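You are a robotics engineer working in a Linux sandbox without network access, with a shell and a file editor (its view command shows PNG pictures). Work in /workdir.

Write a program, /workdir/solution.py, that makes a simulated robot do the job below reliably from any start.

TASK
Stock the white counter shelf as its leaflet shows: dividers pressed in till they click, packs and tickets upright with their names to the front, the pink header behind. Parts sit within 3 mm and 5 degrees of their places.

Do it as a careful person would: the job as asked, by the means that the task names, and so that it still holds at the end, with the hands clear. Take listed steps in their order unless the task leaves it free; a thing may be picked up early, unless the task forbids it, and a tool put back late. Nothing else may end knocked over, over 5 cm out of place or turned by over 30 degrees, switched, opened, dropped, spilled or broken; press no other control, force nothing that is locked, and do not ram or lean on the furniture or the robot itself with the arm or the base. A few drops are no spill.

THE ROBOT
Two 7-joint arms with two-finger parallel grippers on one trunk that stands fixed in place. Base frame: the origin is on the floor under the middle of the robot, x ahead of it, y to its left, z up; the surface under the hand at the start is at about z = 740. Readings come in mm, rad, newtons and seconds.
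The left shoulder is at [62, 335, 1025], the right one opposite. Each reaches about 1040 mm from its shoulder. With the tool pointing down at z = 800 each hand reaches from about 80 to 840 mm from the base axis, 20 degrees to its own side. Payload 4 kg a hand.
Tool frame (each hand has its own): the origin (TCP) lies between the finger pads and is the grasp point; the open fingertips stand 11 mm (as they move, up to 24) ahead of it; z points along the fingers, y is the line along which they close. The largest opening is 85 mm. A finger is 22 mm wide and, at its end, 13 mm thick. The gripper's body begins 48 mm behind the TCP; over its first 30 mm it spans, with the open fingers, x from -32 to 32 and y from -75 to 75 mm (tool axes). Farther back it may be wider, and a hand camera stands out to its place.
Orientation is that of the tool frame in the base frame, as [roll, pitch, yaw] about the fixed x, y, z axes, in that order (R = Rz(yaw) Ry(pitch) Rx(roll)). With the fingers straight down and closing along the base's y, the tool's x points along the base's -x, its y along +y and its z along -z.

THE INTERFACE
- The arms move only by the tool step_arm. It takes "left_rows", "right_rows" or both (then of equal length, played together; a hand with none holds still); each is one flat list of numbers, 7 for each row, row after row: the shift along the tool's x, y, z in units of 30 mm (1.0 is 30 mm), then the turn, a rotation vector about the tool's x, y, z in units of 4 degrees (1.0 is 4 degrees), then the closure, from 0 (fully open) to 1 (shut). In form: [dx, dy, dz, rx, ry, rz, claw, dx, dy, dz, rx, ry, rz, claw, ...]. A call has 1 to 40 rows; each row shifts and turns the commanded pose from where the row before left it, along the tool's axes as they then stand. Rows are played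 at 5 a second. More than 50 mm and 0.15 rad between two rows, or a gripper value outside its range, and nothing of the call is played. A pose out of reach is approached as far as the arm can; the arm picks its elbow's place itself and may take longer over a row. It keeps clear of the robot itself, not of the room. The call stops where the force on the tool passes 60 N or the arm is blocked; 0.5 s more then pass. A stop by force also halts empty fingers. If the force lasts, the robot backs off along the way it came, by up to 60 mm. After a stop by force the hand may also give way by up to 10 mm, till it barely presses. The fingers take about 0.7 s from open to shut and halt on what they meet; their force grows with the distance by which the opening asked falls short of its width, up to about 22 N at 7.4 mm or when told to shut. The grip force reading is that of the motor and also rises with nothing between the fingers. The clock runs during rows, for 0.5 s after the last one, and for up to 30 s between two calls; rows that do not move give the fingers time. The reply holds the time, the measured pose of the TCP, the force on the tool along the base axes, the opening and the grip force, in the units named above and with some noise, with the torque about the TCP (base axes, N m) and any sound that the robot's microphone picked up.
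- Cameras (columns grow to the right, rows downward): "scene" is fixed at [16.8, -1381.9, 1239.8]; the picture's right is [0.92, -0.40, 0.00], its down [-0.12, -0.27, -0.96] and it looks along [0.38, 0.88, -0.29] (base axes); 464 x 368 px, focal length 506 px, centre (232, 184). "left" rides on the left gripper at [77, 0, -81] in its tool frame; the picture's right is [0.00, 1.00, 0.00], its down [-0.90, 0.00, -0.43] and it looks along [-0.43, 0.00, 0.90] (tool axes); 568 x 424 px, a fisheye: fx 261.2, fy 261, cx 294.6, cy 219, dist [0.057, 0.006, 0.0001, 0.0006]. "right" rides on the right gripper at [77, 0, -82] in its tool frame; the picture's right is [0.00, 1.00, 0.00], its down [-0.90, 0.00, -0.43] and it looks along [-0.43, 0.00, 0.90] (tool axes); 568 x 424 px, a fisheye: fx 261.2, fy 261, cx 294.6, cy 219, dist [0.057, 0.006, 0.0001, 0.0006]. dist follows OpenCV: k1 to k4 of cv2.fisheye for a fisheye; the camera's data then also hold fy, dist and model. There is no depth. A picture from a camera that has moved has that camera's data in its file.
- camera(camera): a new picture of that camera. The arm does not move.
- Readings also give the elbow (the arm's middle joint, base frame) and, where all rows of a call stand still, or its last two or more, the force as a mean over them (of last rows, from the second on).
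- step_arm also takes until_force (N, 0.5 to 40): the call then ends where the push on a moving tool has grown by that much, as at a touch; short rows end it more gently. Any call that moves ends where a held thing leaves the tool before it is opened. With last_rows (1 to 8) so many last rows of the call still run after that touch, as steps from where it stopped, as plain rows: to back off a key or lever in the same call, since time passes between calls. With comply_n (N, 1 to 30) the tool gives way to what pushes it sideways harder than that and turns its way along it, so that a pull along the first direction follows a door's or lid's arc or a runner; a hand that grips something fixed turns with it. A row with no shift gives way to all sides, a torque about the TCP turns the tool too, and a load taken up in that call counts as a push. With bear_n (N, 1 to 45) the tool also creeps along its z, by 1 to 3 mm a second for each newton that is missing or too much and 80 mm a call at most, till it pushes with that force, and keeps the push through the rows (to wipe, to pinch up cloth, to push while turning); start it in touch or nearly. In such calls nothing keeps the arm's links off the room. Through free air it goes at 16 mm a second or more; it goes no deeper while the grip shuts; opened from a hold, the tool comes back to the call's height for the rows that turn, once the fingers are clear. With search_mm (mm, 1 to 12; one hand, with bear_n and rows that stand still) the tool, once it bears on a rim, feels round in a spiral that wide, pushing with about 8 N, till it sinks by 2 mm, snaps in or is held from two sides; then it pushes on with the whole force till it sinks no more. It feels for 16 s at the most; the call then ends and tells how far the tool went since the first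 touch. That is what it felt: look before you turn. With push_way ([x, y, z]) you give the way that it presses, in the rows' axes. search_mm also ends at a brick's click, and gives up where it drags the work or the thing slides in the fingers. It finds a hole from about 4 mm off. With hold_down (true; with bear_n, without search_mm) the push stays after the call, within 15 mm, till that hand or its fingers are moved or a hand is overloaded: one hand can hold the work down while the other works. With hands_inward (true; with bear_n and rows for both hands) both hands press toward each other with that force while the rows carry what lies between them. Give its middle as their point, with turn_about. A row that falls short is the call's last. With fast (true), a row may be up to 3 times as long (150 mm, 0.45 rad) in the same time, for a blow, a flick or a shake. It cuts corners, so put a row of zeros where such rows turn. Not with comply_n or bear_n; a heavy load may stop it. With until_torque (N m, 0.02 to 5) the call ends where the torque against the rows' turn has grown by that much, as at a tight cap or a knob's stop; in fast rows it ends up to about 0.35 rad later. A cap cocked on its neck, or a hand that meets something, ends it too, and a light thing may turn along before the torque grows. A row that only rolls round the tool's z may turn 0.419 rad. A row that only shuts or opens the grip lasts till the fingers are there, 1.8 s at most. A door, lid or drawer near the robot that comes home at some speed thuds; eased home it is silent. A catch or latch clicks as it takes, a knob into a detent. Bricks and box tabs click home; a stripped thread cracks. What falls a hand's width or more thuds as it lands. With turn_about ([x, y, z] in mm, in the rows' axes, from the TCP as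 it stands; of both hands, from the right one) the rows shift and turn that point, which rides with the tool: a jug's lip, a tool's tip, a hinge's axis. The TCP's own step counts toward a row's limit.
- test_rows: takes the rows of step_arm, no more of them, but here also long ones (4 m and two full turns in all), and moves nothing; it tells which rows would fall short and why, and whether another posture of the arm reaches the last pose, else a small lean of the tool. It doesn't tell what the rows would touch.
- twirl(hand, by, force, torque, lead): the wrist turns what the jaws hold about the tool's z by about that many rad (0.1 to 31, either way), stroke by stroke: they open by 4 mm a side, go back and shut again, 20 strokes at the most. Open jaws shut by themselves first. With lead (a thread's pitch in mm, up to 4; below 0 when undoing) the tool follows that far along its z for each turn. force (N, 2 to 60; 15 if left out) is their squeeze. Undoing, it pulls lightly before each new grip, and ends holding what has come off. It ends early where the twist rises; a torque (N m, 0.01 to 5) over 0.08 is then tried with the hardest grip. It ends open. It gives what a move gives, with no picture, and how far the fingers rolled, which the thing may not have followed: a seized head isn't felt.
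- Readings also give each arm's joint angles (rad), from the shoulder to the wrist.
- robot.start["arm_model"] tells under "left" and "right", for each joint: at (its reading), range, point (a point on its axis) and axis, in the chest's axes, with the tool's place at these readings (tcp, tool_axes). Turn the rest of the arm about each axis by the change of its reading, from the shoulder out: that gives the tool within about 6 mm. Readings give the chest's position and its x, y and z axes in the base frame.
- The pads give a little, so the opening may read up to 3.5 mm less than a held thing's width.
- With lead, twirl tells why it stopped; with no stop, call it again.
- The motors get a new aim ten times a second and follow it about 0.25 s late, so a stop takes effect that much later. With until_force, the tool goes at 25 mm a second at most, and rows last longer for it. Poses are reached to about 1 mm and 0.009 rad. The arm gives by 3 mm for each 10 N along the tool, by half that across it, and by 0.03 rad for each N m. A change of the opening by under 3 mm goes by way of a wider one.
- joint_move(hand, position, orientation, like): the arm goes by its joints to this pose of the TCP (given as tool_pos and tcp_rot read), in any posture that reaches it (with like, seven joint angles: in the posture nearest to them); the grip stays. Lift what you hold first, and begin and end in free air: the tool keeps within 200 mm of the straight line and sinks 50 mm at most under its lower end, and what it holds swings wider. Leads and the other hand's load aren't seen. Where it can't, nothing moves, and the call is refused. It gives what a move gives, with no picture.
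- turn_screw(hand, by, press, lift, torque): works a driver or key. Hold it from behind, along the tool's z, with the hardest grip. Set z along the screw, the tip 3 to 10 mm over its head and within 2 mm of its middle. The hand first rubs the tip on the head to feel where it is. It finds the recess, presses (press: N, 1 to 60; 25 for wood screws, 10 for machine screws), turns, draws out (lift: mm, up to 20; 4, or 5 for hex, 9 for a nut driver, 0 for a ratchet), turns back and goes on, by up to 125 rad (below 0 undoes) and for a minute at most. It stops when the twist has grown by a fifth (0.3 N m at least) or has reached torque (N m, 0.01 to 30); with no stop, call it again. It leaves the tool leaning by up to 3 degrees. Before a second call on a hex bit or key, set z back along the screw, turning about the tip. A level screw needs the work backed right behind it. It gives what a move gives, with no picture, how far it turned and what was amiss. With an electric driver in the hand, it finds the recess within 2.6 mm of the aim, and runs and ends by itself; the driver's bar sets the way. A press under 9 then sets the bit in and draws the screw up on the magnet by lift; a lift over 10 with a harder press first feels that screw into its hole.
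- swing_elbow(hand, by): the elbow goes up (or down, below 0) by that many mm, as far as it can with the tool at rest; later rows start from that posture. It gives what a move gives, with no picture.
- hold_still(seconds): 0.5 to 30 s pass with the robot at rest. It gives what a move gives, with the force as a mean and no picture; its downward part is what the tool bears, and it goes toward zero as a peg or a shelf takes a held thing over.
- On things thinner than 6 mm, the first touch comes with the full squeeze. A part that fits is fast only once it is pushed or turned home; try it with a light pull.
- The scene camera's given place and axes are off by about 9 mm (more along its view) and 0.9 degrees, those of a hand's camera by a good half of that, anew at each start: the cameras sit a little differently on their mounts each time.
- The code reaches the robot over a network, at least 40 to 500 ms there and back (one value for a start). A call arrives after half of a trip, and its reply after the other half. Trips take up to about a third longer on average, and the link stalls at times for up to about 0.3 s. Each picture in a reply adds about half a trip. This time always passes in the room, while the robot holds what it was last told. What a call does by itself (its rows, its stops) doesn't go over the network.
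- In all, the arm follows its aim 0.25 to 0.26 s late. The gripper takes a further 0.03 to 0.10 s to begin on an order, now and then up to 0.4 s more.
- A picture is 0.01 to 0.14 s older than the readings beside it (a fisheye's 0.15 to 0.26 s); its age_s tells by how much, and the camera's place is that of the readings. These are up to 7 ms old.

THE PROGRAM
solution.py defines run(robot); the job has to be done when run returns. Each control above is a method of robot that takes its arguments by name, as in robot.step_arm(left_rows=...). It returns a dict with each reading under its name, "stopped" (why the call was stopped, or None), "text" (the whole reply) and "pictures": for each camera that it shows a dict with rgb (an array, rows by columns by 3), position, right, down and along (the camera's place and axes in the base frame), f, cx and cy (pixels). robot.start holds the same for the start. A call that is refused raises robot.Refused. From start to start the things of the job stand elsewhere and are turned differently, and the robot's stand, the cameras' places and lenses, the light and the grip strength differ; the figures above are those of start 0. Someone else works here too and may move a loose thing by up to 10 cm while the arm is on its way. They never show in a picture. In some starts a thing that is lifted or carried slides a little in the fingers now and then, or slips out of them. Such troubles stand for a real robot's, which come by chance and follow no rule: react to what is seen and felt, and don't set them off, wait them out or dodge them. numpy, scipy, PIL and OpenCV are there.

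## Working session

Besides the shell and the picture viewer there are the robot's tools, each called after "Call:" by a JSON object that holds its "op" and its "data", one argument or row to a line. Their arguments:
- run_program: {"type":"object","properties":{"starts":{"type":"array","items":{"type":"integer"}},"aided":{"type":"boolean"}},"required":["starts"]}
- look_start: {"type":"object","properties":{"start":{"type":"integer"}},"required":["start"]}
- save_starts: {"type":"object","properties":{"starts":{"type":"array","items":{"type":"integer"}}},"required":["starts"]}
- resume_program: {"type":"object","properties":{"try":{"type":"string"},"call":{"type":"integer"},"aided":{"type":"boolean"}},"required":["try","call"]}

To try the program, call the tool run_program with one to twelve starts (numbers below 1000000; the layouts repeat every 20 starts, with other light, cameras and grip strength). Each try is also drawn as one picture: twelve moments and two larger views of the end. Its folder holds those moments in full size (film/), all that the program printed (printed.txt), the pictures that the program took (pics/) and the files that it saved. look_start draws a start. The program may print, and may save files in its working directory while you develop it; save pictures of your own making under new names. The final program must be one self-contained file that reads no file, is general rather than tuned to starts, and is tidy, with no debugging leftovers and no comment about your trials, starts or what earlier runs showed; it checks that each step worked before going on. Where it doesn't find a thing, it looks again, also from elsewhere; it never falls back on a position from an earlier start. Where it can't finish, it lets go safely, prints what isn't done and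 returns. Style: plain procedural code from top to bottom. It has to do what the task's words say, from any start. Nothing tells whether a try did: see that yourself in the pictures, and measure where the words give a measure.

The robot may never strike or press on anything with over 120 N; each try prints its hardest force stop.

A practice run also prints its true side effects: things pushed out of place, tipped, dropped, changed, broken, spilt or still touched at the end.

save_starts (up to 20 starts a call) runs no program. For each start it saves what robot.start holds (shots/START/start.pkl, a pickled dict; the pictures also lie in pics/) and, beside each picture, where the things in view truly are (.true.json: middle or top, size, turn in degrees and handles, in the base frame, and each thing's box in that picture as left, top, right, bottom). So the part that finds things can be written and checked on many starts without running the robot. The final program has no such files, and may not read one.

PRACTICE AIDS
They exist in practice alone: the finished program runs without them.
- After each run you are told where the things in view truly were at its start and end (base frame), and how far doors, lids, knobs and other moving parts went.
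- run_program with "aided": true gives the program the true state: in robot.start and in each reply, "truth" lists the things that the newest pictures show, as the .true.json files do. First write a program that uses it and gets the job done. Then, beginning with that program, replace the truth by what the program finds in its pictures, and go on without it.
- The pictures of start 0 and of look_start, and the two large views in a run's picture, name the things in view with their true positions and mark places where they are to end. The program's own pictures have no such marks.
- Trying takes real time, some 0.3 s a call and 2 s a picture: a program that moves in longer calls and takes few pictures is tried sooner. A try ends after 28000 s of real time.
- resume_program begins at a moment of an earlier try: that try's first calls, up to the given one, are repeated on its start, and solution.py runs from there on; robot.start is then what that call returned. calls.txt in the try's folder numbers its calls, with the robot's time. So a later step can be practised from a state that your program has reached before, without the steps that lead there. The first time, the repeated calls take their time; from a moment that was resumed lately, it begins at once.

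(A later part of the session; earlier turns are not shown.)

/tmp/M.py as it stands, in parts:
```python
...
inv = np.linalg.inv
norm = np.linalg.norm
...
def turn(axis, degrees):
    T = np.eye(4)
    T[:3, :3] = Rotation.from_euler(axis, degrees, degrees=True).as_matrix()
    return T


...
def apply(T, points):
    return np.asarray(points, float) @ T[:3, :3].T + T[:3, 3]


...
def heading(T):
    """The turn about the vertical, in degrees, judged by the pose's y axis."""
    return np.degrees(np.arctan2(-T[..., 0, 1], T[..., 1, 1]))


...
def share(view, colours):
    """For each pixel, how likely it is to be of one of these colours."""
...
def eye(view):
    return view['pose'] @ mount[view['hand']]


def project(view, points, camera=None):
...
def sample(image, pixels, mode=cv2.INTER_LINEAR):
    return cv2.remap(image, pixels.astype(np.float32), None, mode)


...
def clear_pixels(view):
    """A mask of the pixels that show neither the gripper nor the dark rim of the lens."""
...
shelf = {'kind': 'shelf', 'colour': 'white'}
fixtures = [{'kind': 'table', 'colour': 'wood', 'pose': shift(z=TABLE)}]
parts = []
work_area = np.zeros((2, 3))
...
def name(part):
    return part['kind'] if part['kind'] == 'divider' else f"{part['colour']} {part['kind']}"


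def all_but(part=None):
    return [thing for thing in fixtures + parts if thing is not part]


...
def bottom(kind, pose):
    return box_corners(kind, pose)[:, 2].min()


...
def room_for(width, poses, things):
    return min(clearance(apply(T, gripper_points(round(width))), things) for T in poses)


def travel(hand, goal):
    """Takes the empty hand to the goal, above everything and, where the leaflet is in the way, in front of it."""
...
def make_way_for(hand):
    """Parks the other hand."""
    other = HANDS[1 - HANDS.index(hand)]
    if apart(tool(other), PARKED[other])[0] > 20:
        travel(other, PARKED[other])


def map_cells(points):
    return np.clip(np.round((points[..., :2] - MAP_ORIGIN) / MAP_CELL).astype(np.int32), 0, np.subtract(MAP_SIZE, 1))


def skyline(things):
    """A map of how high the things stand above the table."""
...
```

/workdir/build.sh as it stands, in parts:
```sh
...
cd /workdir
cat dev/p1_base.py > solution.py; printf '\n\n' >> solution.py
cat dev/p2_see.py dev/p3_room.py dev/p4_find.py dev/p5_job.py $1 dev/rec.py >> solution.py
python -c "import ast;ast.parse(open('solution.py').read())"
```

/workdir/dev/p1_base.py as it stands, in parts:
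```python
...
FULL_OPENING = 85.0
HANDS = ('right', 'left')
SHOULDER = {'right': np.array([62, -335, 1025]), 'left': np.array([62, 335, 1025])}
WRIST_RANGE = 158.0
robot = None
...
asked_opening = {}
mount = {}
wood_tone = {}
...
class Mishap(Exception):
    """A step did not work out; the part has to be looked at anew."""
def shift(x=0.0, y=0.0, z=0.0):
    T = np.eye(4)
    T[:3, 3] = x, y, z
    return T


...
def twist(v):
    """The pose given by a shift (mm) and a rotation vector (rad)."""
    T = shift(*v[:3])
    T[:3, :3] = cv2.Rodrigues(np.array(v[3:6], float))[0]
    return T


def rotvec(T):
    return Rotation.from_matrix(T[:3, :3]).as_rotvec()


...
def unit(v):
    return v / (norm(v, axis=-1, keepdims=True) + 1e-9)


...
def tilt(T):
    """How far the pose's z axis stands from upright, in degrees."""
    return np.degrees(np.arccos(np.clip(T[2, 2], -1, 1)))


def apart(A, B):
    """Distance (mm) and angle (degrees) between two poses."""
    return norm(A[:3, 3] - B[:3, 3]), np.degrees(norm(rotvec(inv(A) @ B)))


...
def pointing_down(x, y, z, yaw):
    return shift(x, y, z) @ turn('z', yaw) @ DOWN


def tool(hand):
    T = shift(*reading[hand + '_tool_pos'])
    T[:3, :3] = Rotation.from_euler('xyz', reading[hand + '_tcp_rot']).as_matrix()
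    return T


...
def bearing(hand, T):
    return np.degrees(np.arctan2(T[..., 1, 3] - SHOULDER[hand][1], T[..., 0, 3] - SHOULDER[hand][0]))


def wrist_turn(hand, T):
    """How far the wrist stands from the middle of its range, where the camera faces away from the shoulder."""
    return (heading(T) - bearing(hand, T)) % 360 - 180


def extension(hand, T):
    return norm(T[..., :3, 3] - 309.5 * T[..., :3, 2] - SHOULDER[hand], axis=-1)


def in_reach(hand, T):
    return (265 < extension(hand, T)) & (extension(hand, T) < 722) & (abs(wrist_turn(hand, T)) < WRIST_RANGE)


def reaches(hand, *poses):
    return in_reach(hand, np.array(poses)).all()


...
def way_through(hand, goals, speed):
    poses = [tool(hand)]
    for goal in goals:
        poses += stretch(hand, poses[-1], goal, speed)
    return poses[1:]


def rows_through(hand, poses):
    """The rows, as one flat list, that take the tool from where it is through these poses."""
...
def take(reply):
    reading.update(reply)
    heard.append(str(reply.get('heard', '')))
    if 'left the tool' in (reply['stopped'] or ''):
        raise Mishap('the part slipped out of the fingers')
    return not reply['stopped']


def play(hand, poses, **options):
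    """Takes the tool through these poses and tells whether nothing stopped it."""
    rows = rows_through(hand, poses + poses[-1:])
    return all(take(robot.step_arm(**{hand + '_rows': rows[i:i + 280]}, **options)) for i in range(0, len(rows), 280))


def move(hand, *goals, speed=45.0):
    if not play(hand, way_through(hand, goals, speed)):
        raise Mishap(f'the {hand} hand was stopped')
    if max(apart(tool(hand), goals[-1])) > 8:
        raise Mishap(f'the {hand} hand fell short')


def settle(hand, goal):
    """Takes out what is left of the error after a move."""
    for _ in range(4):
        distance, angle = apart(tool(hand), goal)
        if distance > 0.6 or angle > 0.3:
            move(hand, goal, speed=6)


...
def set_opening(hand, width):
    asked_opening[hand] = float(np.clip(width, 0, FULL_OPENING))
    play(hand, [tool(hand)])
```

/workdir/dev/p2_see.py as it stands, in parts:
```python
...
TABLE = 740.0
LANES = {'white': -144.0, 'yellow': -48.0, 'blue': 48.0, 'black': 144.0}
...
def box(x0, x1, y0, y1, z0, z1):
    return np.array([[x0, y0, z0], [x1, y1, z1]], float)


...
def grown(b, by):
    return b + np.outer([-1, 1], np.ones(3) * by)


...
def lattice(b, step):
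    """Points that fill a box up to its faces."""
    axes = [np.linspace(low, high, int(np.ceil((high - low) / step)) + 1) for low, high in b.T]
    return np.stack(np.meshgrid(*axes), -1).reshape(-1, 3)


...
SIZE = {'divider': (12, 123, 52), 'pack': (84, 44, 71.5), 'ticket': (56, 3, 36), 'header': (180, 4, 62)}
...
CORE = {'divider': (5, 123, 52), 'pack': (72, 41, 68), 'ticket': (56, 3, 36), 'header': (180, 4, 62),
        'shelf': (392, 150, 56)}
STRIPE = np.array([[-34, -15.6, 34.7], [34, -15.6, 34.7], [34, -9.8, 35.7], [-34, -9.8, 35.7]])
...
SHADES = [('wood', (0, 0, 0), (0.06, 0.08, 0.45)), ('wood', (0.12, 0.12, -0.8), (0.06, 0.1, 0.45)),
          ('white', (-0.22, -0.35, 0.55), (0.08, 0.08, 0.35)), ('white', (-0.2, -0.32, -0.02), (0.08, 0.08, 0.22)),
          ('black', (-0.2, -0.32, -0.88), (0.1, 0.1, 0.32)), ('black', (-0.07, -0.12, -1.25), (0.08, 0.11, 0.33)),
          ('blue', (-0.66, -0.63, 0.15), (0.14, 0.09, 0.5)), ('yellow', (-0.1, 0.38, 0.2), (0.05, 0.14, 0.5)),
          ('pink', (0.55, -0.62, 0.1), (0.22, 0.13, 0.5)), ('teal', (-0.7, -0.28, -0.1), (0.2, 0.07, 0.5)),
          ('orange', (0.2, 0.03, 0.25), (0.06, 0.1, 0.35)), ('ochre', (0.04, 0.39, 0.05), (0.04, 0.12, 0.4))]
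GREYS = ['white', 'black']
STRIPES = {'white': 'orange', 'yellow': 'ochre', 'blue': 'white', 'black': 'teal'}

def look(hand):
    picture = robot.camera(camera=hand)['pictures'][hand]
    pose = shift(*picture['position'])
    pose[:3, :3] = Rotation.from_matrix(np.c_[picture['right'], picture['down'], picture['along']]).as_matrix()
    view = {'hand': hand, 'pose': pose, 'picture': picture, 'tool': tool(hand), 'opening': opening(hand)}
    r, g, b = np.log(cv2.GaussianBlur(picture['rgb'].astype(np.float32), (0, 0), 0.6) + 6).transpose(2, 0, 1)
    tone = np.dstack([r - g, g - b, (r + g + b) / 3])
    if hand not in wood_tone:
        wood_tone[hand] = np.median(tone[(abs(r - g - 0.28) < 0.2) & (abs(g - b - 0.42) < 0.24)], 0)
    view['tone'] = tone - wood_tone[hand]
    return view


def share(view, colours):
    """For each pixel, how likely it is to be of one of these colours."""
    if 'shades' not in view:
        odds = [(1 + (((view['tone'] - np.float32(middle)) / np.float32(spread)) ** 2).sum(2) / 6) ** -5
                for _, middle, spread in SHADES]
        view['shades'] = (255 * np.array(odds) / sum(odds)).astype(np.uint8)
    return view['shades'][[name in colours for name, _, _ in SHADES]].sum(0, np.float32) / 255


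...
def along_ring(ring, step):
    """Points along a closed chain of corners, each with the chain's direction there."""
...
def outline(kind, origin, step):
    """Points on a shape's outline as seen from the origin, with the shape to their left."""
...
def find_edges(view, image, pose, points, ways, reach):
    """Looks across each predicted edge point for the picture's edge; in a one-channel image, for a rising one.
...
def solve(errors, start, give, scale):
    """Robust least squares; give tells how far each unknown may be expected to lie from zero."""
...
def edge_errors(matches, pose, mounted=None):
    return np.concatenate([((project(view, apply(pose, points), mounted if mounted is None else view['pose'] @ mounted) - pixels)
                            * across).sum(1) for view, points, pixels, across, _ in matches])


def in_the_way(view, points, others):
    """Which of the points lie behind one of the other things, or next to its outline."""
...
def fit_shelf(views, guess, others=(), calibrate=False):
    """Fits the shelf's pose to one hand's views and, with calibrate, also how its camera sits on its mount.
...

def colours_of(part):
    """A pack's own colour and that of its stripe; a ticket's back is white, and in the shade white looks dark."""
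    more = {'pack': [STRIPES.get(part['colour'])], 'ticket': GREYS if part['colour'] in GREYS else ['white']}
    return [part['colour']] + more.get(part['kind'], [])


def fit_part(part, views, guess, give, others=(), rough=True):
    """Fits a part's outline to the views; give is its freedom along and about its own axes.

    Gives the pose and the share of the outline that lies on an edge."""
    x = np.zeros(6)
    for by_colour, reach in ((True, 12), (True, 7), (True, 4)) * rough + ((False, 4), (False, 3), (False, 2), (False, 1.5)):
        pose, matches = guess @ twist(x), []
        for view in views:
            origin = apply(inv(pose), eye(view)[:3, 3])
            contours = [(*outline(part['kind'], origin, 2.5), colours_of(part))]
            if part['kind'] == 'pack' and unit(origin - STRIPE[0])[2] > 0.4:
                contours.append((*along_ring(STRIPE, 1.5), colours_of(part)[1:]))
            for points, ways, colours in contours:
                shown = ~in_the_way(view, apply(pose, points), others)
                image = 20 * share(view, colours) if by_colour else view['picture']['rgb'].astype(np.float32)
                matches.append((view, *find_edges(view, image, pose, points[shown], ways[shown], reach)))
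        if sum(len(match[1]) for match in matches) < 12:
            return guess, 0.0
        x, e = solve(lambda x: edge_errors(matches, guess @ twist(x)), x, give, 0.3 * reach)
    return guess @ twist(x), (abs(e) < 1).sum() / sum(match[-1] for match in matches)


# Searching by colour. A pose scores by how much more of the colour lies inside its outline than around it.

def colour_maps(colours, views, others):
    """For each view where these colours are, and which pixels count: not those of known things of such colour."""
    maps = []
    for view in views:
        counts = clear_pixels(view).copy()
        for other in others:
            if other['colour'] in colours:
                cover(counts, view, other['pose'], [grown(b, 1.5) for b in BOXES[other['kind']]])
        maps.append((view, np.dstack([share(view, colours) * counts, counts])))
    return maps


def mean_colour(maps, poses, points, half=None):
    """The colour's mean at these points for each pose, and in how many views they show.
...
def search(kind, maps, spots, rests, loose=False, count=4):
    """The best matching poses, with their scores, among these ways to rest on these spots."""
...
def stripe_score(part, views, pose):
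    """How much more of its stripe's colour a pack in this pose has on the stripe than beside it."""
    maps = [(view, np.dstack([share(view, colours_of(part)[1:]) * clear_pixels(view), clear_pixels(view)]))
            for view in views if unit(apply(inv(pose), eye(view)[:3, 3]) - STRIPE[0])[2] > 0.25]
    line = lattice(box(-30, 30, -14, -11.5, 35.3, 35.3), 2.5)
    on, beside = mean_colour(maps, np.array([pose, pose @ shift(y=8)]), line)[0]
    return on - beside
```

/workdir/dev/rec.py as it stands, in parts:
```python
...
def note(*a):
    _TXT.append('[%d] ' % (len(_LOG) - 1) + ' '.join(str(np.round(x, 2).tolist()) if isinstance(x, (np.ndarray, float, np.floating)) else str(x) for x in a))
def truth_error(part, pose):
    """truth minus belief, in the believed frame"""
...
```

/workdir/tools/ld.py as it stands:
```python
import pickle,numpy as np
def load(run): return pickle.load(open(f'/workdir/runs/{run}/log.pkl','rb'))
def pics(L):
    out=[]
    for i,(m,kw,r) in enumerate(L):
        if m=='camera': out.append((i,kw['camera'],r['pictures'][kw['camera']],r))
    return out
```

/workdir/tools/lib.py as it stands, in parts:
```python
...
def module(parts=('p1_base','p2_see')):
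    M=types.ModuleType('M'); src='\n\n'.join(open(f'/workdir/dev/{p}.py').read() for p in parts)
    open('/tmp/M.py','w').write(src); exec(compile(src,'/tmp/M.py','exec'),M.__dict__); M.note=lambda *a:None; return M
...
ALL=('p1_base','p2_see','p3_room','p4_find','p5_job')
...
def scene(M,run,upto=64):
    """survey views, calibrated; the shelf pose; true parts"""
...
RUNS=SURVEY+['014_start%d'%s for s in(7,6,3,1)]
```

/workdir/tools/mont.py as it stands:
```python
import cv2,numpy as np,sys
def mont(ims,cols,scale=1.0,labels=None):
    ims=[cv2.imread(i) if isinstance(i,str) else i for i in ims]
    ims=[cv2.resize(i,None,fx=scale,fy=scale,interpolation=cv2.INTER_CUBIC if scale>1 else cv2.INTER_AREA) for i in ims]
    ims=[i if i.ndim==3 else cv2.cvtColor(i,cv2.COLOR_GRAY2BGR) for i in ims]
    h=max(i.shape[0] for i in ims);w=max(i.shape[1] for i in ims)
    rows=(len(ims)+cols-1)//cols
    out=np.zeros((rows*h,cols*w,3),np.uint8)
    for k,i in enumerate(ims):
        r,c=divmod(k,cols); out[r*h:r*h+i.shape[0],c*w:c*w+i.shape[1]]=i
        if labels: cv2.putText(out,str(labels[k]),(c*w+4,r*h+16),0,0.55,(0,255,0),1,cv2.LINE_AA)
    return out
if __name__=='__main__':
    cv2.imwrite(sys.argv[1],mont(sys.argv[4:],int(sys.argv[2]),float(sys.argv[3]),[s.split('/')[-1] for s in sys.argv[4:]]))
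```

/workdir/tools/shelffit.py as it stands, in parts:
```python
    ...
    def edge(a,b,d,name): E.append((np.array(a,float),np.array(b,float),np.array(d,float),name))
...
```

```bash
cd /workdir && cat tools/t10.py tools/t9.py | head -80; python - <<'E'
import json,glob
import numpy as np
rows=[]
for s in range(20):
    d={}
    for f in glob.glob(f'/workdir/shots/{s}/pics/*.true.json'):
        j=json.load(open(f))
        things=j if isinstance(j,list) else j.get('things',j)
        for t in things:
            d[(t['name'],tuple(t['centre']))]=t
    sh=[t for t in d.values() if 'shelf' in t['name']][0]
    c=np.array(sh['centre'])
    def f(n): return sorted([(int(t['centre'][0]-c[0]),int(t['centre'][1]-c[1])) for t in d.values() if n in t['name']],key=lambda p:p[1])
    print(s,c[:2],sh['yaw'],'H',f('header'),'D',f('divider'),'T',f('ticket'))
    print('    P',f('pack'))
E
```

```text
from lib import *
M=module(ALL);M.note=print;ims=[]
for run in RUNS:
    V,S,P=scene(M,run);M.shelf['pose']=S
    vs=V[:2]+[v for v in V[2:] if v['hand']=='left'][:3]
    if run.startswith('014'): M.find_leaflet(V[:2]); M.find_leaflet(V)
    lf=M.find_leaflet(vs)
    pts=M.apply(lf['pose'],M.frame_of(M.box(-205,205,0,0,0,300),8))
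    for v in V[:2]: ims.append(draw(M,v,pts,scale=1,r=1.3)[150:,60:520])
cv2.imwrite('/workdir/view/a.png',mont(ims,4,.8))
from t6 import *
import time
def spots(c,dx,dy,step): return M.lattice(M.box(c[0]-dx,c[0]+dx,c[1]-dy,c[1]+dy,740,740),step)
for run in SURVEY[:int(sys.argv[1])]:
    L=load(run);V=views_of(M,L);S,mt=pickle.load(open(f'/workdir/runs/{run}/cal.pkl','rb'))
    t0=time.time()
    sh=dict(kind='shelf',colour='white')
    f=M.search(sh,V[:2],[],spots((550,-130),200,300,12),[M.turn('z',a)@M.shift(z=28) for a in range(-130,-49,10)])
    print(run,'shelf',[(round(s,2),(M.inv(S)@T)[:2,3].round(),round(M.heading(M.inv(S)@T),1)) for s,T in f[:3]],round(time.time()-t0,1))
    M.mount.update(mt)
    P=[p for p in map(tpart,all_truth(L)) if p]
    known=[dict(sh,pose=S)]
    for kind,colour,side in [('pack',c,s) for s in(1,-1) for c in M.LANES]+[('divider','black',0)]*3+[('header','pink',0)]:
        t0=time.time()
        p=dict(kind=kind,colour=colour)
        vs=[V[i] for i in {1:(1,10,11,12),-1:(0,13,14,18),0:(1,2,8,9)}[side]]
        sp=spots(S[:2,3]+[0,-330*side],240,170,7) if side else spots(S[:2,3]+[-190,-100],110,350,6)
        z=M.SIZE[kind][2]/2+8*(kind=='header')
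        f=M.search(p,vs,known,sp,[M.turn('z',a)@M.shift(z=z) for a in range(0,180,12)])
        T=f[0][1];m=0
        if kind=='pack': T,m=M.stripe_to_front(p,vs,T,[np.eye(4),M.turn('z',180)])
        T0=T
        T,q=M.fit_part(p,vs,T,[10,10,0,0,0,.2],known)
        c=[x for x in P if x['kind']==kind and x['colour']==colour]
        D=min([M.inv(x['pose'])@T for x in c],key=lambda D:np.linalg.norm(D[:3,3]))
        print('  ',kind,colour,[round(s,2) for s,_ in f],'flip',round(m,2),'fitmove',np.round(M.apart(T0,T),1),'q',round(q,2),D[:2,3].round(1),round(M.heading(D),1),round(time.time()-t0,1))
        known.append(dict(p,pose=T))
0 [ 505. -152.] -93.0 H [(-213, -323)] D [(-180, -93), (-198, -33)] T [(-218, 75), (-218, 150), (-218, 225), (-218, 300)]
    P [(-58, -395), (129, -356), (16, -279), (-93, -270), (47, 270), (-65, 304), (37, 413), (-61, 420)]
1 [503. -94.] -90.0 H [(-211, -331)] D [(-191, -103), (-197, -20)] T [(-216, 67), (-216, 142), (-216, 217), (-216, 292)]
    P [(28, -406), (114, -378), (26, -277), (-109, -256), (-139, 214), (19, 262), (118, 358), (-59, 383)]
2 [497. -57.] -82.0 H [(-205, -318)] D [(-194, -92), (-203, -23)] T [(-210, 80), (-210, 155), (-210, 230), (-210, 305)]
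    P [(68, -403), (-62, -395), (78, -307), (-83, -281), (39, 274), (-76, 296), (133, 344), (-112, 412)]
3 [ 574. -143.] -89.0 H [(-232, -332)] D [(-172, -111), (-221, -41)] T [(-237, 66), (-237, 141), (-237, 216), (-237, 291)]
    P [(26, -380), (127, -336), (-94, -270), (49, -262), (-175, 261), (-43, 291), (107, 355), (-99, 421)]
4 [568. -91.] -90.0 H [(-176, -334)] D [(-175, -127), (-186, -9)] T [(-181, 64), (-181, 139), (-181, 214), (-181, 289)]
    P [(-32, -392), (80, -379), (-71, -282), (59, -260), (76, 258), (-89, 266), (72, 376), (-24, 402)]
5 [ 589. -113.] -88.0 H [(-197, -312)] D [(-164, -94), (-195, -50)] T [(-202, 86), (-202, 161), (-202, 236), (-202, 311)]
    P [(-70, -380), (36, -304), (128, -291), (-74, -272), (-59, 293), (91, 315), (-139, 420), (67, 436)]
6 [610. -97.] -88.0 H [(-218, -328)] D [(-164, -93), (-171, -31)] T [(-223, 70), (-223, 145), (-223, 220), (-223, 295)]
    P [(-43, -419), (74, -412), (-109, -286), (15, -276), (-83, 284), (5, 295), (-63, 410), (68, 423)]
7 [ 481. -108.] -90.0 H [(-189, -317)] D [(-174, -80), (-194, -25)] T [(-194, 81), (-194, 155), (-194, 231), (-194, 306)]
    P [(-51, -403), (68, -390), (-84, -287), (112, -274), (-126, 271), (59, 303), (158, 372), (-28, 383)]
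8 [ 560. -108.] -93.0 H [(-218, -317)] D [(-197, -46), (-194, 12)] T [(-223, 81), (-223, 156), (-223, 231), (-223, 306)]
    P [(45, -394), (-116, -359), (-76, -265), (53, -262), (-84, 263), (29, 308), (-118, 417), (41, 429)]
9 [ 491. -150.] -94.0 H [(-199, -325)] D [(-177, -110), (-176, -49)] T [(-204, 73), (-204, 148), (-204, 223), (-204, 298)]
    P [(169, -404), (-120, -385), (27, -268), (-102, -266), (-104, 263), (131, 269), (125, 408), (-38, 430)]
10 [494. -97.] -88.0 H [(-202, -328)] D [(-202, -115), (-203, -36)] T [(-207, 70), (-207, 144), (-207, 220), (-207, 295)]
    P [(20, -397), (-122, -357), (49, -272), (-42, -266), (63, 262), (-40, 266), (54, 392), (-110, 393)]
11 [ 506. -199.] -90.0 H [(-214, -326)] D [(-220, -88), (-164, -7)] T [(-219, 72), (-219, 147), (-219, 222), (-219, 297)]
    P [(-7, -382), (136, -323), (24, -284), (-120, -272), (-129, 221), (3, 308), (-100, 368), (109, 371)]
12 [ 595. -205.] -90.0 H [(-203, -320)] D [(-176, -108), (-187, -49)] T [(-208, 78), (-208, 153), (-208, 228), (-208, 303)]
    P [(36, -420), (-56, -393), (-113, -274), (54, -269), (-72, 273), (71, 310), (151, 366), (-54, 390)]
13 [ 519. -164.] -93.0 H [(-227, -311)] D [(-180, -68), (-226, 7)] T [(-232, 87), (-232, 162), (-232, 237), (-232, 312)]
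    P [(-85, -377), (30, -359), (-112, -266), (-17, -265), (7, 291), (-136, 301), (-32, 393), (-152, 415)]
14 [ 623. -103.] -90.0 H [(-231, -322)] D [(-203, -54), (-173, 8)] T [(-236, 76), (-236, 151), (-236, 226), (-236, 301)]
    P [(-111, -374), (89, -274), (-3, -272), (-135, -242), (-158, 235), (-37, 298), (137, 339), (-141, 400)]
15 [ 490. -112.] -97.0 H [(-198, -313)] D [(-206, -61), (-187, 2)] T [(-203, 85), (-203, 160), (-203, 235), (-203, 310)]
    P [(38, -368), (154, -311), (-79, -268), (17, -263), (55, 282), (-82, 292), (-120, 400), (-35, 436)]
16 [495. -55.] -90.0 H [(-203, -320)] D [(-203, -82), (-178, -14)] T [(-208, 78), (-208, 153), (-208, 228), (-208, 303)]
    P [(66, -407), (-73, -371), (157, -286), (-115, -257), (-93, 280), (113, 302), (15, 305), (-122, 411)]
17 [ 568. -106.] -93.0 H [(-226, -319)] D [(-225, -82), (-208, -2)] T [(-231, 79), (-231, 154), (-231, 229), (-231, 304)]
    P [(-50, -391), (113, -374), (-131, -272), (16, -256), (-141, 259), (16, 304), (135, 369), (-130, 381)]
18 [ 513. -107.] -90.0 H [(-221, -318)] D [(-227, -100), (-202, -24)] T [(-226, 80), (-226, 155), (-226, 230), (-226, 305)]
    P [(72, -396), (-34, -393), (90, -292), (-102, -280), (-129, 258), (-10, 265), (-152, 380), (-10, 405)]
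19 [ 483. -199.] -86.0 H [(-191, -326)] D [(-176, -117), (-180, -61)] T [(-196, 72), (-196, 147), (-196, 222), (-196, 297)]
    P [(-59, -404), (34, -400), (36, -272), (-109, -267), (68, 271), (-55, 284), (161, 347), (-55, 426)]
```

```bash
cd /workdir/tools && cat > t11.py <<'E'
from lib import *
M=module(ALL);ims=[]
for run in RUNS:
    V,S,P=scene(M,run);M.shelf['pose']=S
    out=[];row=[]
    for c in M.LANES:
        p=[p for p in P if p['kind']=='ticket' and p['colour']==c]
        if not p: out.append(None);row.append(np.zeros((72,112,3),np.uint8));continue
        p=p[0]
        if abs(M.heading(p['pose'])-90)<20: p['pose']=p['pose']@M.turn('z',180)
        best=None
        for v in V:
            o=M.apply(M.inv(p['pose']),M.eye(v)[:3,3])
            px=M.project(v,p['pose'][None,:3,3])
            if o[1]<-30 and M.sample(M.clear_pixels(v),px[None],cv2.INTER_NEAREST)[0,0]:
                s=-o[1]/np.linalg.norm(o)**3
                if best is None or s>best[0]: best=(s,v)
        v=best[1]
        g=np.stack(np.meshgrid(np.linspace(-28,28,112),np.linspace(18,-18,72)),-1)
        pts=M.apply(p['pose'],np.dstack([g[...,0],0*g[...,0]-1.5,g[...,1]]))
        px=M.project(v,pts); row.append(M.sample(v['picture']['rgb'],px)[...,::-1])
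        t=M.sample(v['tone'],px[8:40,10:-10])[...,2]
        out.append((c,round(float(t.mean()),2),[round(float(M.sample(M.share(v,[k]),px[8:40,10:-10]).mean()),2) for k in M.LANES]))
    print(run,out); ims.append(np.hstack(row))
cv2.imwrite('/workdir/view/a.png',mont(ims,2,1))
E
python t11.py
```

```text
Traceback (most recent call last):
  File "/workdir/tools/t11.py", line 18, in <module>
    v=best[1]
      ~~~~^^^
TypeError: 'NoneType' object is not subscriptable
```

View /workdir/view/a.png

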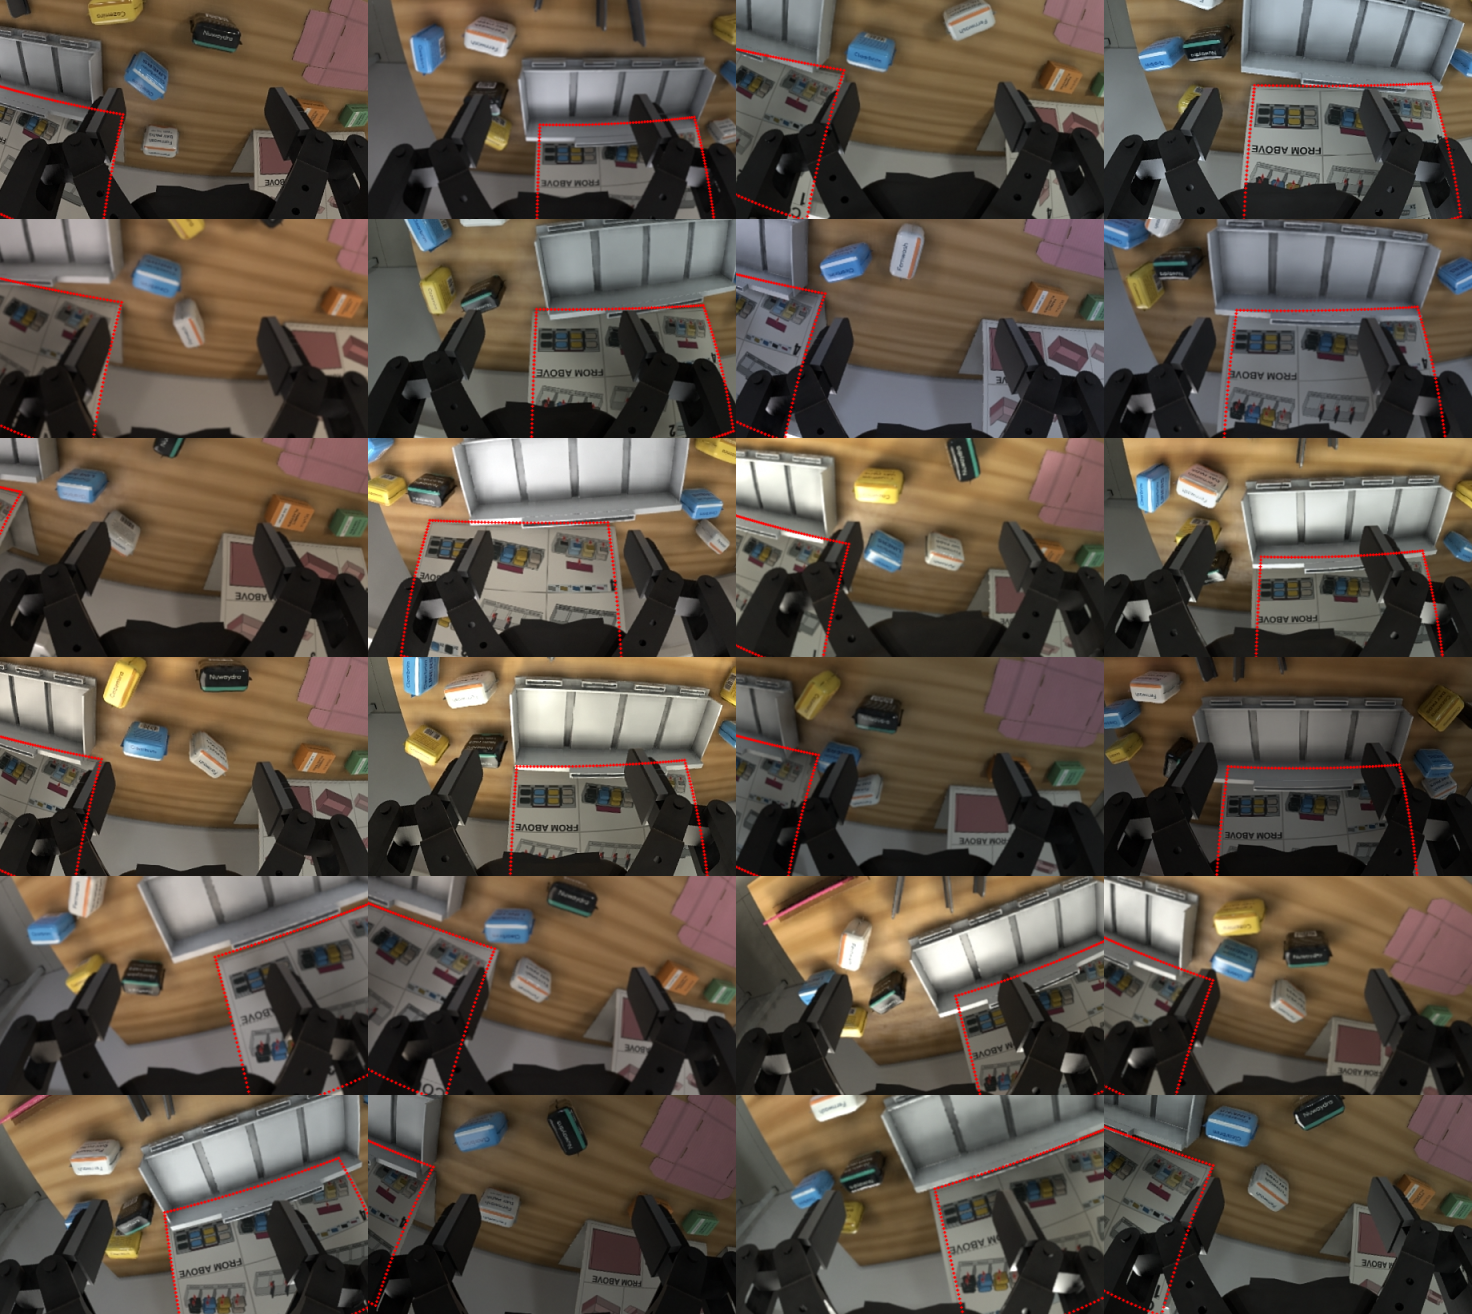

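```bash
cd /workdir/tools && sed -i 's/^        v=best\[1\]/        if best is None: row.append(np.zeros((72,112,3),np.uint8));continue\n        v=best[1]/' t11.py && python t11.py && ls ../runs && grep -E "DROP|left the|drop" ../runs/011_start8/notes.txt ../runs/011_start10/notes.txt | cut -c1-200 | head -20
```

```text
008_start14 []
008_start15 []
008_start22 []
008_start33 []
008_start39 [('white', -0.6, [0.07, 0.0, 0.0, 0.87]), ('yellow', -0.88, [0.0, 0.38, 0.0, 0.0]), ('blue', -0.66, [0.06, 0.0, 0.17, 0.71]), ('black', -1.38, [0.0, 0.0, 0.0, 0.59])]
008_start45 []
008_start48 []
008_start52 []
014_start7 [('white', -0.22, [0.73, 0.0, 0.0, 0.23]), ('yellow', -0.24, [0.0, 0.9, 0.0, 0.0]), ('blue', -0.52, [0.0, 0.0, 1.0, 0.0]), ('black', -0.9, [0.13, 0.0, 0.0, 0.76])]
014_start6 [('white', -0.49, [0.33, 0.0, 0.0, 0.62]), ('yellow', -0.74, [0.0, 0.54, 0.0, 0.0]), ('blue', -0.85, [0.0, 0.0, 0.87, 0.11]), ('black', -1.43, [0.0, 0.0, 0.0, 0.71])]
014_start3 [('white', -0.31, [0.64, 0.0, 0.0, 0.31]), ('yellow', -0.47, [0.0, 0.73, 0.0, 0.0]), ('blue', -0.67, [0.0, 0.0, 0.95, 0.03]), ('black', -1.1, [0.06, 0.0, 0.0, 0.68])]
014_start1 [('white', -0.1, [0.84, 0.0, 0.0, 0.12]), ('yellow', -0.21, [0.0, 0.87, 0.0, 0.0]), ('blue', -0.41, [0.0, 0.0, 1.0, 0.0]), ('black', -0.97, [0.1, 0.0, 0.0, 0.77])]
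002_start1
003_start0
004_start0
005_start0
005_start1
005_start2
005_start3
008_start14
008_start15
008_start22
008_start33
008_start39
008_start45
008_start48
008_start52
009_start0
010_start0
011_start0
011_start1
011_start10
011_start11
011_start2
011_start3
011_start4
011_start5
011_start6
011_start7
011_start8
011_start9
012_start0
013_start7
014_start1
014_start3
014_start6
014_start7
../runs/011_start8/notes.txt:[6]    >> stopped in row 8 (right hand): the held thing left the tool; the commanded pose is now the measured one []
../runs/011_start8/notes.txt:[12]    >> stopped in row 1 (right hand): the held thing left the tool; the commanded pose is now the measured one []
../runs/011_start8/notes.txt:[29]    >> stopped in row 10 (right hand): the held thing left the tool; the commanded pose is now the measured one ['heard: thud']
../runs/011_start10/notes.txt:[6]    >> stopped in row 8 (right hand): the held thing left the tool; the commanded pose is now the measured one []
```

```bash
cd /workdir && python - <<'E'
import re
p='dev/p1_base.py'; s=open(p).read()
s=s.replace("return (265 < extension(hand, T))","return (256 < extension(hand, T))")
s=s.replace('''    rows = rows_through(hand, poses + poses[-1:])
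    return all(take(robot.step_arm(**{hand + '_rows': rows[i:i + 280]}, **options)) for i in range(0, len(rows), 280))


def move(hand, *goals, speed=45.0):
    if not play(hand, way_through(hand, goals, speed)):
        raise Mishap(f'the {hand} hand was stopped')
    if max(apart(tool(hand), goals[-1])) > 8:
        raise Mishap(f'the {hand} hand fell short')


def settle(hand, goal):
    """Takes out what is left of the error after a move."""
    for _ in range(4):
        distance, angle = apart(tool(hand), goal)
        if distance > 0.6 or angle > 0.3:
            move(hand, goal, speed=6)
''','''    for i in range(0, len(poses), 39):
        piece = poses[i:i + 39]
        if not take(robot.step_arm(**{hand + '_rows': rows_through(hand, piece + piece[-1:])}, **options)):
            return False
        if max(apart(tool(hand), piece[-1])) > 7:
            raise Mishap(f'the {hand} hand fell short')
    return True


def move(hand, *goals, speed=42.0):
    if not play(hand, way_through(hand, goals, speed)):
        raise Mishap(f'the {hand} hand was stopped')


def can_move(hand, *goals):
    poses = way_through(hand, goals, 42)
    return 'every row is in reach' in robot.test_rows(**{hand + '_rows': rows_through(hand, poses[::-3][:40][::-1])})['text']


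def settle(hand, goal, within=0.8):
    """Takes out what is left of the error after a move."""
    for _ in range(4):
        distance, angle = apart(tool(hand), goal)
        if distance > within or angle > within / 2:
            move(hand, goal, speed=6)
''')
s=s.replace('''def apart(A, B):''','''def upward_axis(T):
    """That axis of the pose, or its opposite, which points upward the most, in the pose's own frame."""
    k = abs(T[2, :3]).argmax()
    return np.eye(3)[k] * np.sign(T[2, k])


def levelled(T):
    """The pose turned on the spot till its upward axis is vertical."""
    up = T[:3, :3] @ upward_axis(T)
    tip = twist(np.r_[0, 0, 0, unit(np.cross(up, [0, 0, 1])) * np.arccos(min(up[2], 1))])
    return shift(*T[:3, 3]) @ tip @ shift(*-T[:3, 3]) @ T


def apart(A, B):''')
open(p,'w').write(s)

p='dev/p2_see.py'; s=open(p).read()
s=s.replace('''    view['tone'] = tone - wood_tone[hand]
    return view


def share(view, colours):
    """For each pixel, how likely it is to be of one of these colours."""
    if 'shades' not in view:
        odds = [(1 + (((view['tone'] - np.float32(middle)) / np.float32(spread)) ** 2).sum(2) / 6) ** -5
                for _, middle, spread in SHADES]
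        view['shades'] = (255 * np.array(odds) / sum(odds)).astype(np.uint8)
    return view['shades'][[name in colours for name, _, _ in SHADES]].sum(0, np.float32) / 255
''','''    odds = {}
    for colour, middle, spread in SHADES:
        distance = (((tone - np.float32(wood_tone[hand] + middle)) / np.float32(spread)) ** 2).sum(2)
        odds[colour] = odds.get(colour, 0) + (1 + distance / 6) ** -5
    total = sum(odds.values())
    view['shares'] = {colour: (255 * odd / total).astype(np.uint8) for colour, odd in odds.items()}
    return view


def share(view, colours):
    """For each pixel, how likely it is to be of one of these colours."""
    return sum(view['shares'][colour].astype(np.float32) for colour in colours) / 255
''')
s=s.replace('''    r, g, b = np.log(cv2.GaussianBlur(picture['rgb'].astype(np.float32), (0, 0), 0.6) + 6).transpose(2, 0, 1)
    tone = np.dstack([r - g, g - b, (r + g + b) / 3])
    if hand not in wood_tone:
        wood_tone[hand] = np.median(tone[(abs(r - g - 0.28) < 0.2) & (abs(g - b - 0.42) < 0.24)], 0)
''','''    tone = tones(picture)
    if hand not in wood_tone:
        wood_tone[hand] = np.median(tone[(abs(tone[..., :2] - [0.28, 0.42]) < [0.2, 0.24]).all(2)], 0)
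''')
s=s.replace('''def look(hand):''','''def tones(picture):
    r, g, b = np.log(cv2.GaussianBlur(picture['rgb'].astype(np.float32), (0, 0), 0.6) + 6).transpose(2, 0, 1)
    return np.dstack([r - g, g - b, (r + g + b) / 3])


def look(hand):''')
a=s.index('def colours_of'); b=s.index('# Searching by colour')
s=s[:a]+'''def colours_of(part):
    """The colours that a part's body may show; in the shade a ticket's are hard to tell apart."""
    return list(LANES) if part['kind'] == 'ticket' else [part['colour']]


def fit_part(part, views, guess, give, others=(), rough=True, about=None):
    """Fits a part's outline to the views; give is its freedom along and about the base's axes, or those of about.

    Gives the pose and the share of the outline that lies on an edge."""
    about = shift(*guess[:3, 3]) if about is None else about
    x, rest = np.zeros(6), inv(about) @ guess
    stripe = [STRIPES[part['colour']]] if part['kind'] == 'pack' else []
    for by_colour, reach in ((True, 12), (True, 7), (True, 4)) * rough + ((False, 4), (False, 3), (False, 2), (False, 1.5)):
        pose, matches = about @ twist(x) @ rest, []
        for view in views:
            origin = apply(inv(pose), eye(view)[:3, 3])
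            contours = [(*outline(part['kind'], origin, 2.5), colours_of(part) + stripe)]
            if stripe and unit(origin - STRIPE[0])[2] > 0.4:
                contours.append((*along_ring(STRIPE, 1.5), stripe))
            for points, ways, colours in contours:
                shown = ~in_the_way(view, apply(pose, points), others)
                image = 20 * share(view, colours) if by_colour else view['picture']['rgb'].astype(np.float32)
                matches.append((view, *find_edges(view, image, pose, points[shown], ways[shown], reach)))
        if sum(len(match[1]) for match in matches) < 12:
            return guess, 0.0
        x, e = solve(lambda x: edge_errors(matches, about @ twist(x) @ rest), x, give, 0.3 * reach)
    return about @ twist(x) @ rest, (abs(e) < 1).sum() / sum(match[-1] for match in matches)


'''+s[b:]
s=s.replace("if other['colour'] in colours:","if other['colour'] in colours + ['mixed']:")
s=s.replace('''    maps = [(view, np.dstack([share(view, colours_of(part)[1:]) * clear_pixels(view), clear_pixels(view)]))
            for view in views if unit(apply(inv(pose), eye(view)[:3, 3]) - STRIPE[0])[2] > 0.25]
''','''    above = [view for view in views if unit(apply(inv(pose), eye(view)[:3, 3]) - STRIPE[0])[2] > 0.25]
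    maps = colour_maps([STRIPES[part['colour']]], above, [])
''')
s=s.rstrip('\n')+'''


def face_tone(ticket, views):
    """The mean tone of a ticket's face in the view that shows it best."""
    origins = apply(inv(ticket['pose']), [eye(view)[:3, 3] for view in views])
    view = views[(origins[:, 1] / norm(origins, axis=1) ** 3).argmin()]
    face = apply(ticket['pose'], lattice(box(-22, 22, -1.5, -1.5, -2, 14), 1))
    return sample(tones(view['picture']), project(view, face[None]))[0].mean(0)
'''
open(p,'w').write(s)
E
cat > dev/p4_find.py <<'E'


# Finding things.

READY = {'left': pointing_down(450, 250, 1020, 20), 'right': pointing_down(450, -230, 1020, -20)}
READY_JOINTS = [0.0, 0.3, -0.3, 1.65, 0.1, 1.25, 2.4]
HALF_TURN = turn('z', 180)
ON_THE_LEVEL, ANY_WAY = [10, 10, 0, 0, 0, 0.2], [10, 10, 10, 0.2, 0.2, 0.2]
IN_RACKS = ('ticket', 'header')

# Places to look from, as x and y from the shelf, height above the table and heading.
SHELF_VIEWS = {'left': [(0, 130, 150, 10), (0, 150, 160, 90), (-50, 170, 170, 180)],
               'right': [(0, -110, 150, -20), (0, 90, 150, 0), (-20, 100, 150, -90), (-50, 0, 170, -180), (0, -130, 160, -90)]}
# Parts of the table: the hand that looks, the area from the shelf, what may stand there, and the views.
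AREAS = [('left', box(-200, 230, 180, 520, 0, 0), 'pack',
          [(0, 420, 200, 90), (90, 330, 200, 30), (-60, 350, 200, 30), (-40, 250, 200, 270)]),
         ('right', box(-200, 230, -500, -180, 0, 0), 'pack',
          [(-40, -260, 200, -270), (0, -450, 200, -90), (110, -350, 200, -30), (-60, -330, 200, -30)]),
         ('right', box(-290, -100, -460, -200, 0, 0), 'header',
          [(-230, -320, 170, -30), (-190, -290, 170, -140), (-190, -340, 170, -180)]),
         ('right', box(-290, -100, -190, 120, 0, 0), 'divider',
          [(-180, 70, 150, -270), (-180, -150, 150, -90), (-180, -30, 150, -20)]),
         ('right', box(-290, -130, 20, 360, 0, 0), 'ticket',
          [(-220, 70, 120, 0), (-220, 170, 120, 0), (-220, 270, 120, 0)])]
STOCK = [('pack', colour) for colour in LANES] * 2 + [('divider', 'black')] * 3 + [('header', 'pink')]
STOCK += [('ticket', 'mixed')] * len(LANES)


def view_from(hand, x, y, height, yaw):
    """A picture from this place, or from as near to it as the arm and the things around allow."""
    T = pointing_down(x, y, TABLE + height, yaw)
    for _ in range(40):
        excess = wrist_turn(hand, T) - np.clip(wrist_turn(hand, T), 4 - WRIST_RANGE, WRIST_RANGE - 4)
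        T = T @ turn('z', excess)
        if not reaches(hand, T):
            T = shift(*unit(T[:2, 3] - SHOULDER[hand][:2]) * (12 if extension(hand, T) < 400 else -12)) @ T
        elif room_for(asked_opening[hand], [T], all_but()) < 15:
            T = shift(-8, 0, 12) @ T
        else:
            break
    travel(hand, T)
    return look(hand)


def views_by_shelf(hand, places, offset=(0, 0, 0)):
    make_way_for(hand)
    x, y = shelf['pose'][:2, 3]
    return [view_from(hand, *np.add((x + dx, y + dy, height), offset), yaw) for dx, dy, height, yaw in places]


def standing(kind, headings=range(0, 180, 12)):
    """Upright poses over the origin; tickets and the header stand on the floor of a rack."""
    height = CORE[kind][2] / 2 if kind == 'shelf' else SIZE[kind][2] / 2 + 8 * (kind in IN_RACKS)
    return [turn('z', angle) @ shift(z=height) for angle in headings]


def lying(kind):
    """Poses over the origin in which a part lies that has fallen over."""
    sides = [turn(axis, 90) for axis in {'divider': 'y', 'pack': 'xy'}.get(kind, 'x')]
    return [turn('z', angle) @ shift(z=-bottom(kind, side)) @ side for side in sides for angle in range(0, 180, 12)]


def get_ready():
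    """Brings each arm into the posture that all its moves start from."""
    for hand, T in READY.items():
        asked_opening[hand], mount[hand] = FULL_OPENING, np.eye(4)
        try:
            take(robot.joint_move(hand=hand, position=T[:3, 3].tolist(), like=READY_JOINTS,
                                  orientation=Rotation.from_matrix(T[:3, :3]).as_euler('xyz').tolist()))
        except robot.Refused:
            move(hand, T)


def find_leaflet(views):
    """The leaflet leans back behind the shelf; its lower part shows as grey between wood."""
    spots = lattice(box(85, 175, -200, 200, 0, 0), 5) + shelf['pose'][:3, 3]
    poses = np.array([shift(*spot) for spot in spots]) @ turn('z', -90) @ turn('x', -30)
    maps = colour_maps(GREYS, views, [shelf])
    paper = [box(160, 202, 0, 0, 5, 60), box(0, 200, 0, 0, 3, 15)]
    around = [box(208, 250, 0, 0, 5, 60), box(0, 200, 0, 0, -15, -3)]
    scores = sum(sign * mean_colour(maps, poses, lattice(b, 8) * [side, 1, 1])[0]
                 for sign, boxes in ((1, paper), (-1, around)) for b in boxes for side in (-1, 1))
    note('leaflet', poses[scores.argmax()][:2, 3] - shelf['pose'][:2, 3], scores.max())
    return {'kind': 'leaflet', 'colour': 'mixed', 'pose': shift(-5) @ poses[scores.argmax()]}


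def find_shelf(hand, overview):
    """Measures the shelf's pose, and with it how this hand's camera sits."""
    spots = lattice(box(350, 750, -400, 150, TABLE, TABLE), 12)
    for attempt in range(3):
        mount[hand] = np.eye(4)
        if attempt or 'pose' not in shelf:
            pose = search('shelf', colour_maps(['white'], overview, []), spots, standing('shelf', range(-130, -49, 10)))[0][1]
            shelf['pose'] = shift(z=TABLE - pose[2, 3]) @ pose
            fixtures[1:] = shelf, find_leaflet(overview)
        views = views_by_shelf(hand, SHELF_VIEWS[hand], (-15 * attempt, 0, 20 * attempt))
        for _ in range(2):
            shelf['pose'], quality = fit_shelf(views, shelf['pose'], calibrate=True)
        note('shelf', hand, shelf['pose'][:2, 3], heading(shelf['pose']), quality, mount[hand][:3, 3], 1000 * rotvec(mount[hand]))
        if quality > 0.74:
            fixtures[1:] = shelf, find_leaflet(overview)
            return
        overview = overview + [view_from(hand, 430, y, 300, heading(READY[hand])) for y in (-200, 0)]
    raise Mishap('the shelf was not found')


def rack_for(part, pose):
    in_rack = part['kind'] in IN_RACKS and tilt(pose) < 10
    return [{'kind': part['kind'] + ' rack', 'colour': 'wood', 'pose': pose}] * int(in_rack)


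def likely_side(part, views, pose):
    """Tells a part's sides apart: a pack's by its stripe, a flat part's by the way it stood and would topple."""
    if part['kind'] == 'pack':
        return stripe_score(part, views, pose)
    last = part.get('pose', shift(*pose[:3, 3]) @ shelf['pose'] @ shift(*-apply(inv(shelf['pose']), [0, 0, 0]) * 0))
    toppled = unit((pose - last)[:3, 3] * [1, 1, 0]) + [0, 0, 1]
    return (part['kind'] in IN_RACKS) * (0.3 * pose[:3, 0] @ last[:3, 0] + 0.1 * pose[:3, 2] @ toppled)


def best_match(part, views, spots, rests, loose=False):
    """Searches for a part by its colour and fits its outline; gives how well it matches, and its pose."""
    others, fits = all_but(part), []
    for other in parts:
        if other is not part:
            spots = spots[norm(spots[:, :2] - other['pose'][:2, 3], axis=1) > 25]
    found = search(part['kind'], colour_maps(colours_of(part), views, others), spots, rests, loose)
    for score, pose in found[:1 + loose]:
        spun = pose @ twist(np.r_[0, 0, 0, np.pi * upward_axis(pose)])
        for guess in [pose, spun] + [pose @ HALF_TURN, spun @ HALF_TURN] * int(tilt(pose) > 45 and part['kind'] != 'divider'):
            fitted, quality = fit_part(part, views, guess, ANY_WAY if loose else ON_THE_LEVEL, others + rack_for(part, guess))
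            fits.append((score + quality + likely_side(part, views, fitted), score, quality, fitted))
    _, score, quality, pose = max(fits, key=lambda fit: fit[0])
    note('match', name(part), loose, pose[:3, 3], heading(pose), tilt(pose), score, quality, np.array([fit[0] for fit in fits]))
    return min(score + 0.15, quality), pose


def find_standing(part, areas, margin):
    """Looks for a part where such parts stand at first; gives how well it matches, and its pose."""
    kind = part['kind']
    rests = standing(kind, range(-102, -77, 6)) if kind in IN_RACKS else standing(kind)
    matches = [best_match(part, views, lattice(grown(area, [margin, margin, 0]) + shelf['pose'][:3, 3], 4 if kind == 'ticket' else 7), rests)
               for (_, area, there, _), views in zip(AREAS, areas) if there == kind]
    return max(matches, key=lambda match: match[0])


def name_tickets(views):
    """Gives the tickets their colours by comparing their faces with each other."""
    faces = [(face_tone(part, views), part) for part in parts if part['kind'] == 'ticket']
    for colour, weights in (('yellow', [0, 1, 0]), ('blue', [-1, -1, 0]), ('white', [0, 0, 1]), ('black', [0, 0, -1])):
        faces.sort(key=lambda face: face[0] @ weights)
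        faces.pop()[1]['colour'] = colour


def survey():
    """Finds the shelf, the leaflet and all parts."""
    get_ready()
    overview = [look(hand) for hand in HANDS]
    for hand in ('left', 'right'):
        find_shelf(hand, overview)
    areas, missing = [[] for _ in AREAS], list(STOCK)
    for attempt, offset in enumerate([(0, 0, 0), (-40, 50, 40), (40, -50, 20)]):
        for (hand, _, kind, places), views in zip(AREAS, areas):
            if kind in dict(missing):
                views += views_by_shelf(hand, places, offset)
        for kind, colour in list(missing):
            part = {'kind': kind, 'colour': colour, 'place': None, 'hand': None}
            match, part['pose'] = find_standing(part, areas, 40 * attempt)
            if match > 0.55 - 0.05 * attempt:
                missing.remove((kind, colour))
                parts.append(part)
                fixtures.extend(rack_for(part, part['pose']))
    if missing:
        raise Mishap('not found: ' + ', '.join(name({'kind': kind, 'colour': colour}) for kind, colour in missing))
    name_tickets(areas[-1])
    middles = np.array([thing['pose'][:3, 3] for thing in parts + [shelf]])
    work_area[:] = box(middles[:, 0].min() + 20, shelf['pose'][0, 3] + 70, middles[:, 1].min(), middles[:, 1].max(), TABLE, TABLE)


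def look_around(x, y, height):
    """Pictures of a spot from four sides."""
    hand = 'right' if extension('right', pointing_down(x, y, TABLE + 140, 0)) < 700 else 'left'
    make_way_for(hand)
    set_opening(hand, FULL_OPENING)
    headings = bearing(hand, shift(x, y)) + np.array([45, 135, 225, 315])
    if wrist_turn(hand, tool(hand)) > 0:
        headings = headings[::-1]
    return [view_from(hand, *apply(shift(x, y) @ turn('z', yaw), [-30, 0, 0])[:2], height, yaw) for yaw in headings]


def find_near(part, views, middle, reach):
    """Looks for a part that may stand, lie or lean, on the table or on the shelf."""
    kind = part['kind']
    spots = lattice(box(-reach, reach, -reach, reach, TABLE, TABLE), 7) + [*middle, 0]
    spots[:, 2] += np.minimum(skyline([shelf])[tuple(map_cells(spots).T)], 20)
    if part['place']:
        spots = np.r_[spots, [apply(shelf['pose'], part['place']) - standing(kind)[0][:3, 3]]]
    upright = best_match(part, views, spots, standing(kind))
    fallen = best_match(part, views, spots, standing(kind) + lying(kind), loose=True)
    if upright[0] > fallen[0] - 0.08:
        return upright
    return fallen[0], levelled(fallen[1]) if tilt(fallen[1]) < 3 else fallen[1]


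def find_again(part):
    """Looks for a part that is not where it was, first near there and then farther off."""
    middle = part['pose'][:2, 3]
    for height, reach in ((150, 130), (130, 50), (240, 280), (140, 50)):
        match, pose = find_near(part, look_around(*middle, height), middle, reach)
        note('again', name(part), pose[:3, 3], heading(pose), tilt(pose), match, truth_error(part, pose))
        if match > (0.62 if reach > 50 else 0.5) and norm(pose[:2, 3] - middle) < 75:
            part['pose'] = pose
            return
        middle = (pose if reach > 50 else part['pose'])[:2, 3]
    raise Mishap(f'the {name(part)} was not found')
E
python - <<'E'
p='/workdir/dev/p4_find.py'; s=open(p).read()
s=s.replace("""    last = part.get('pose', shift(*pose[:3, 3]) @ shelf['pose'] @ shift(*-apply(inv(shelf['pose']), [0, 0, 0]) * 0))
""","""    last = part.get('pose', shelf['pose'])
""")
open(p,'w').write(s)
E
```

```text
(no output)
```

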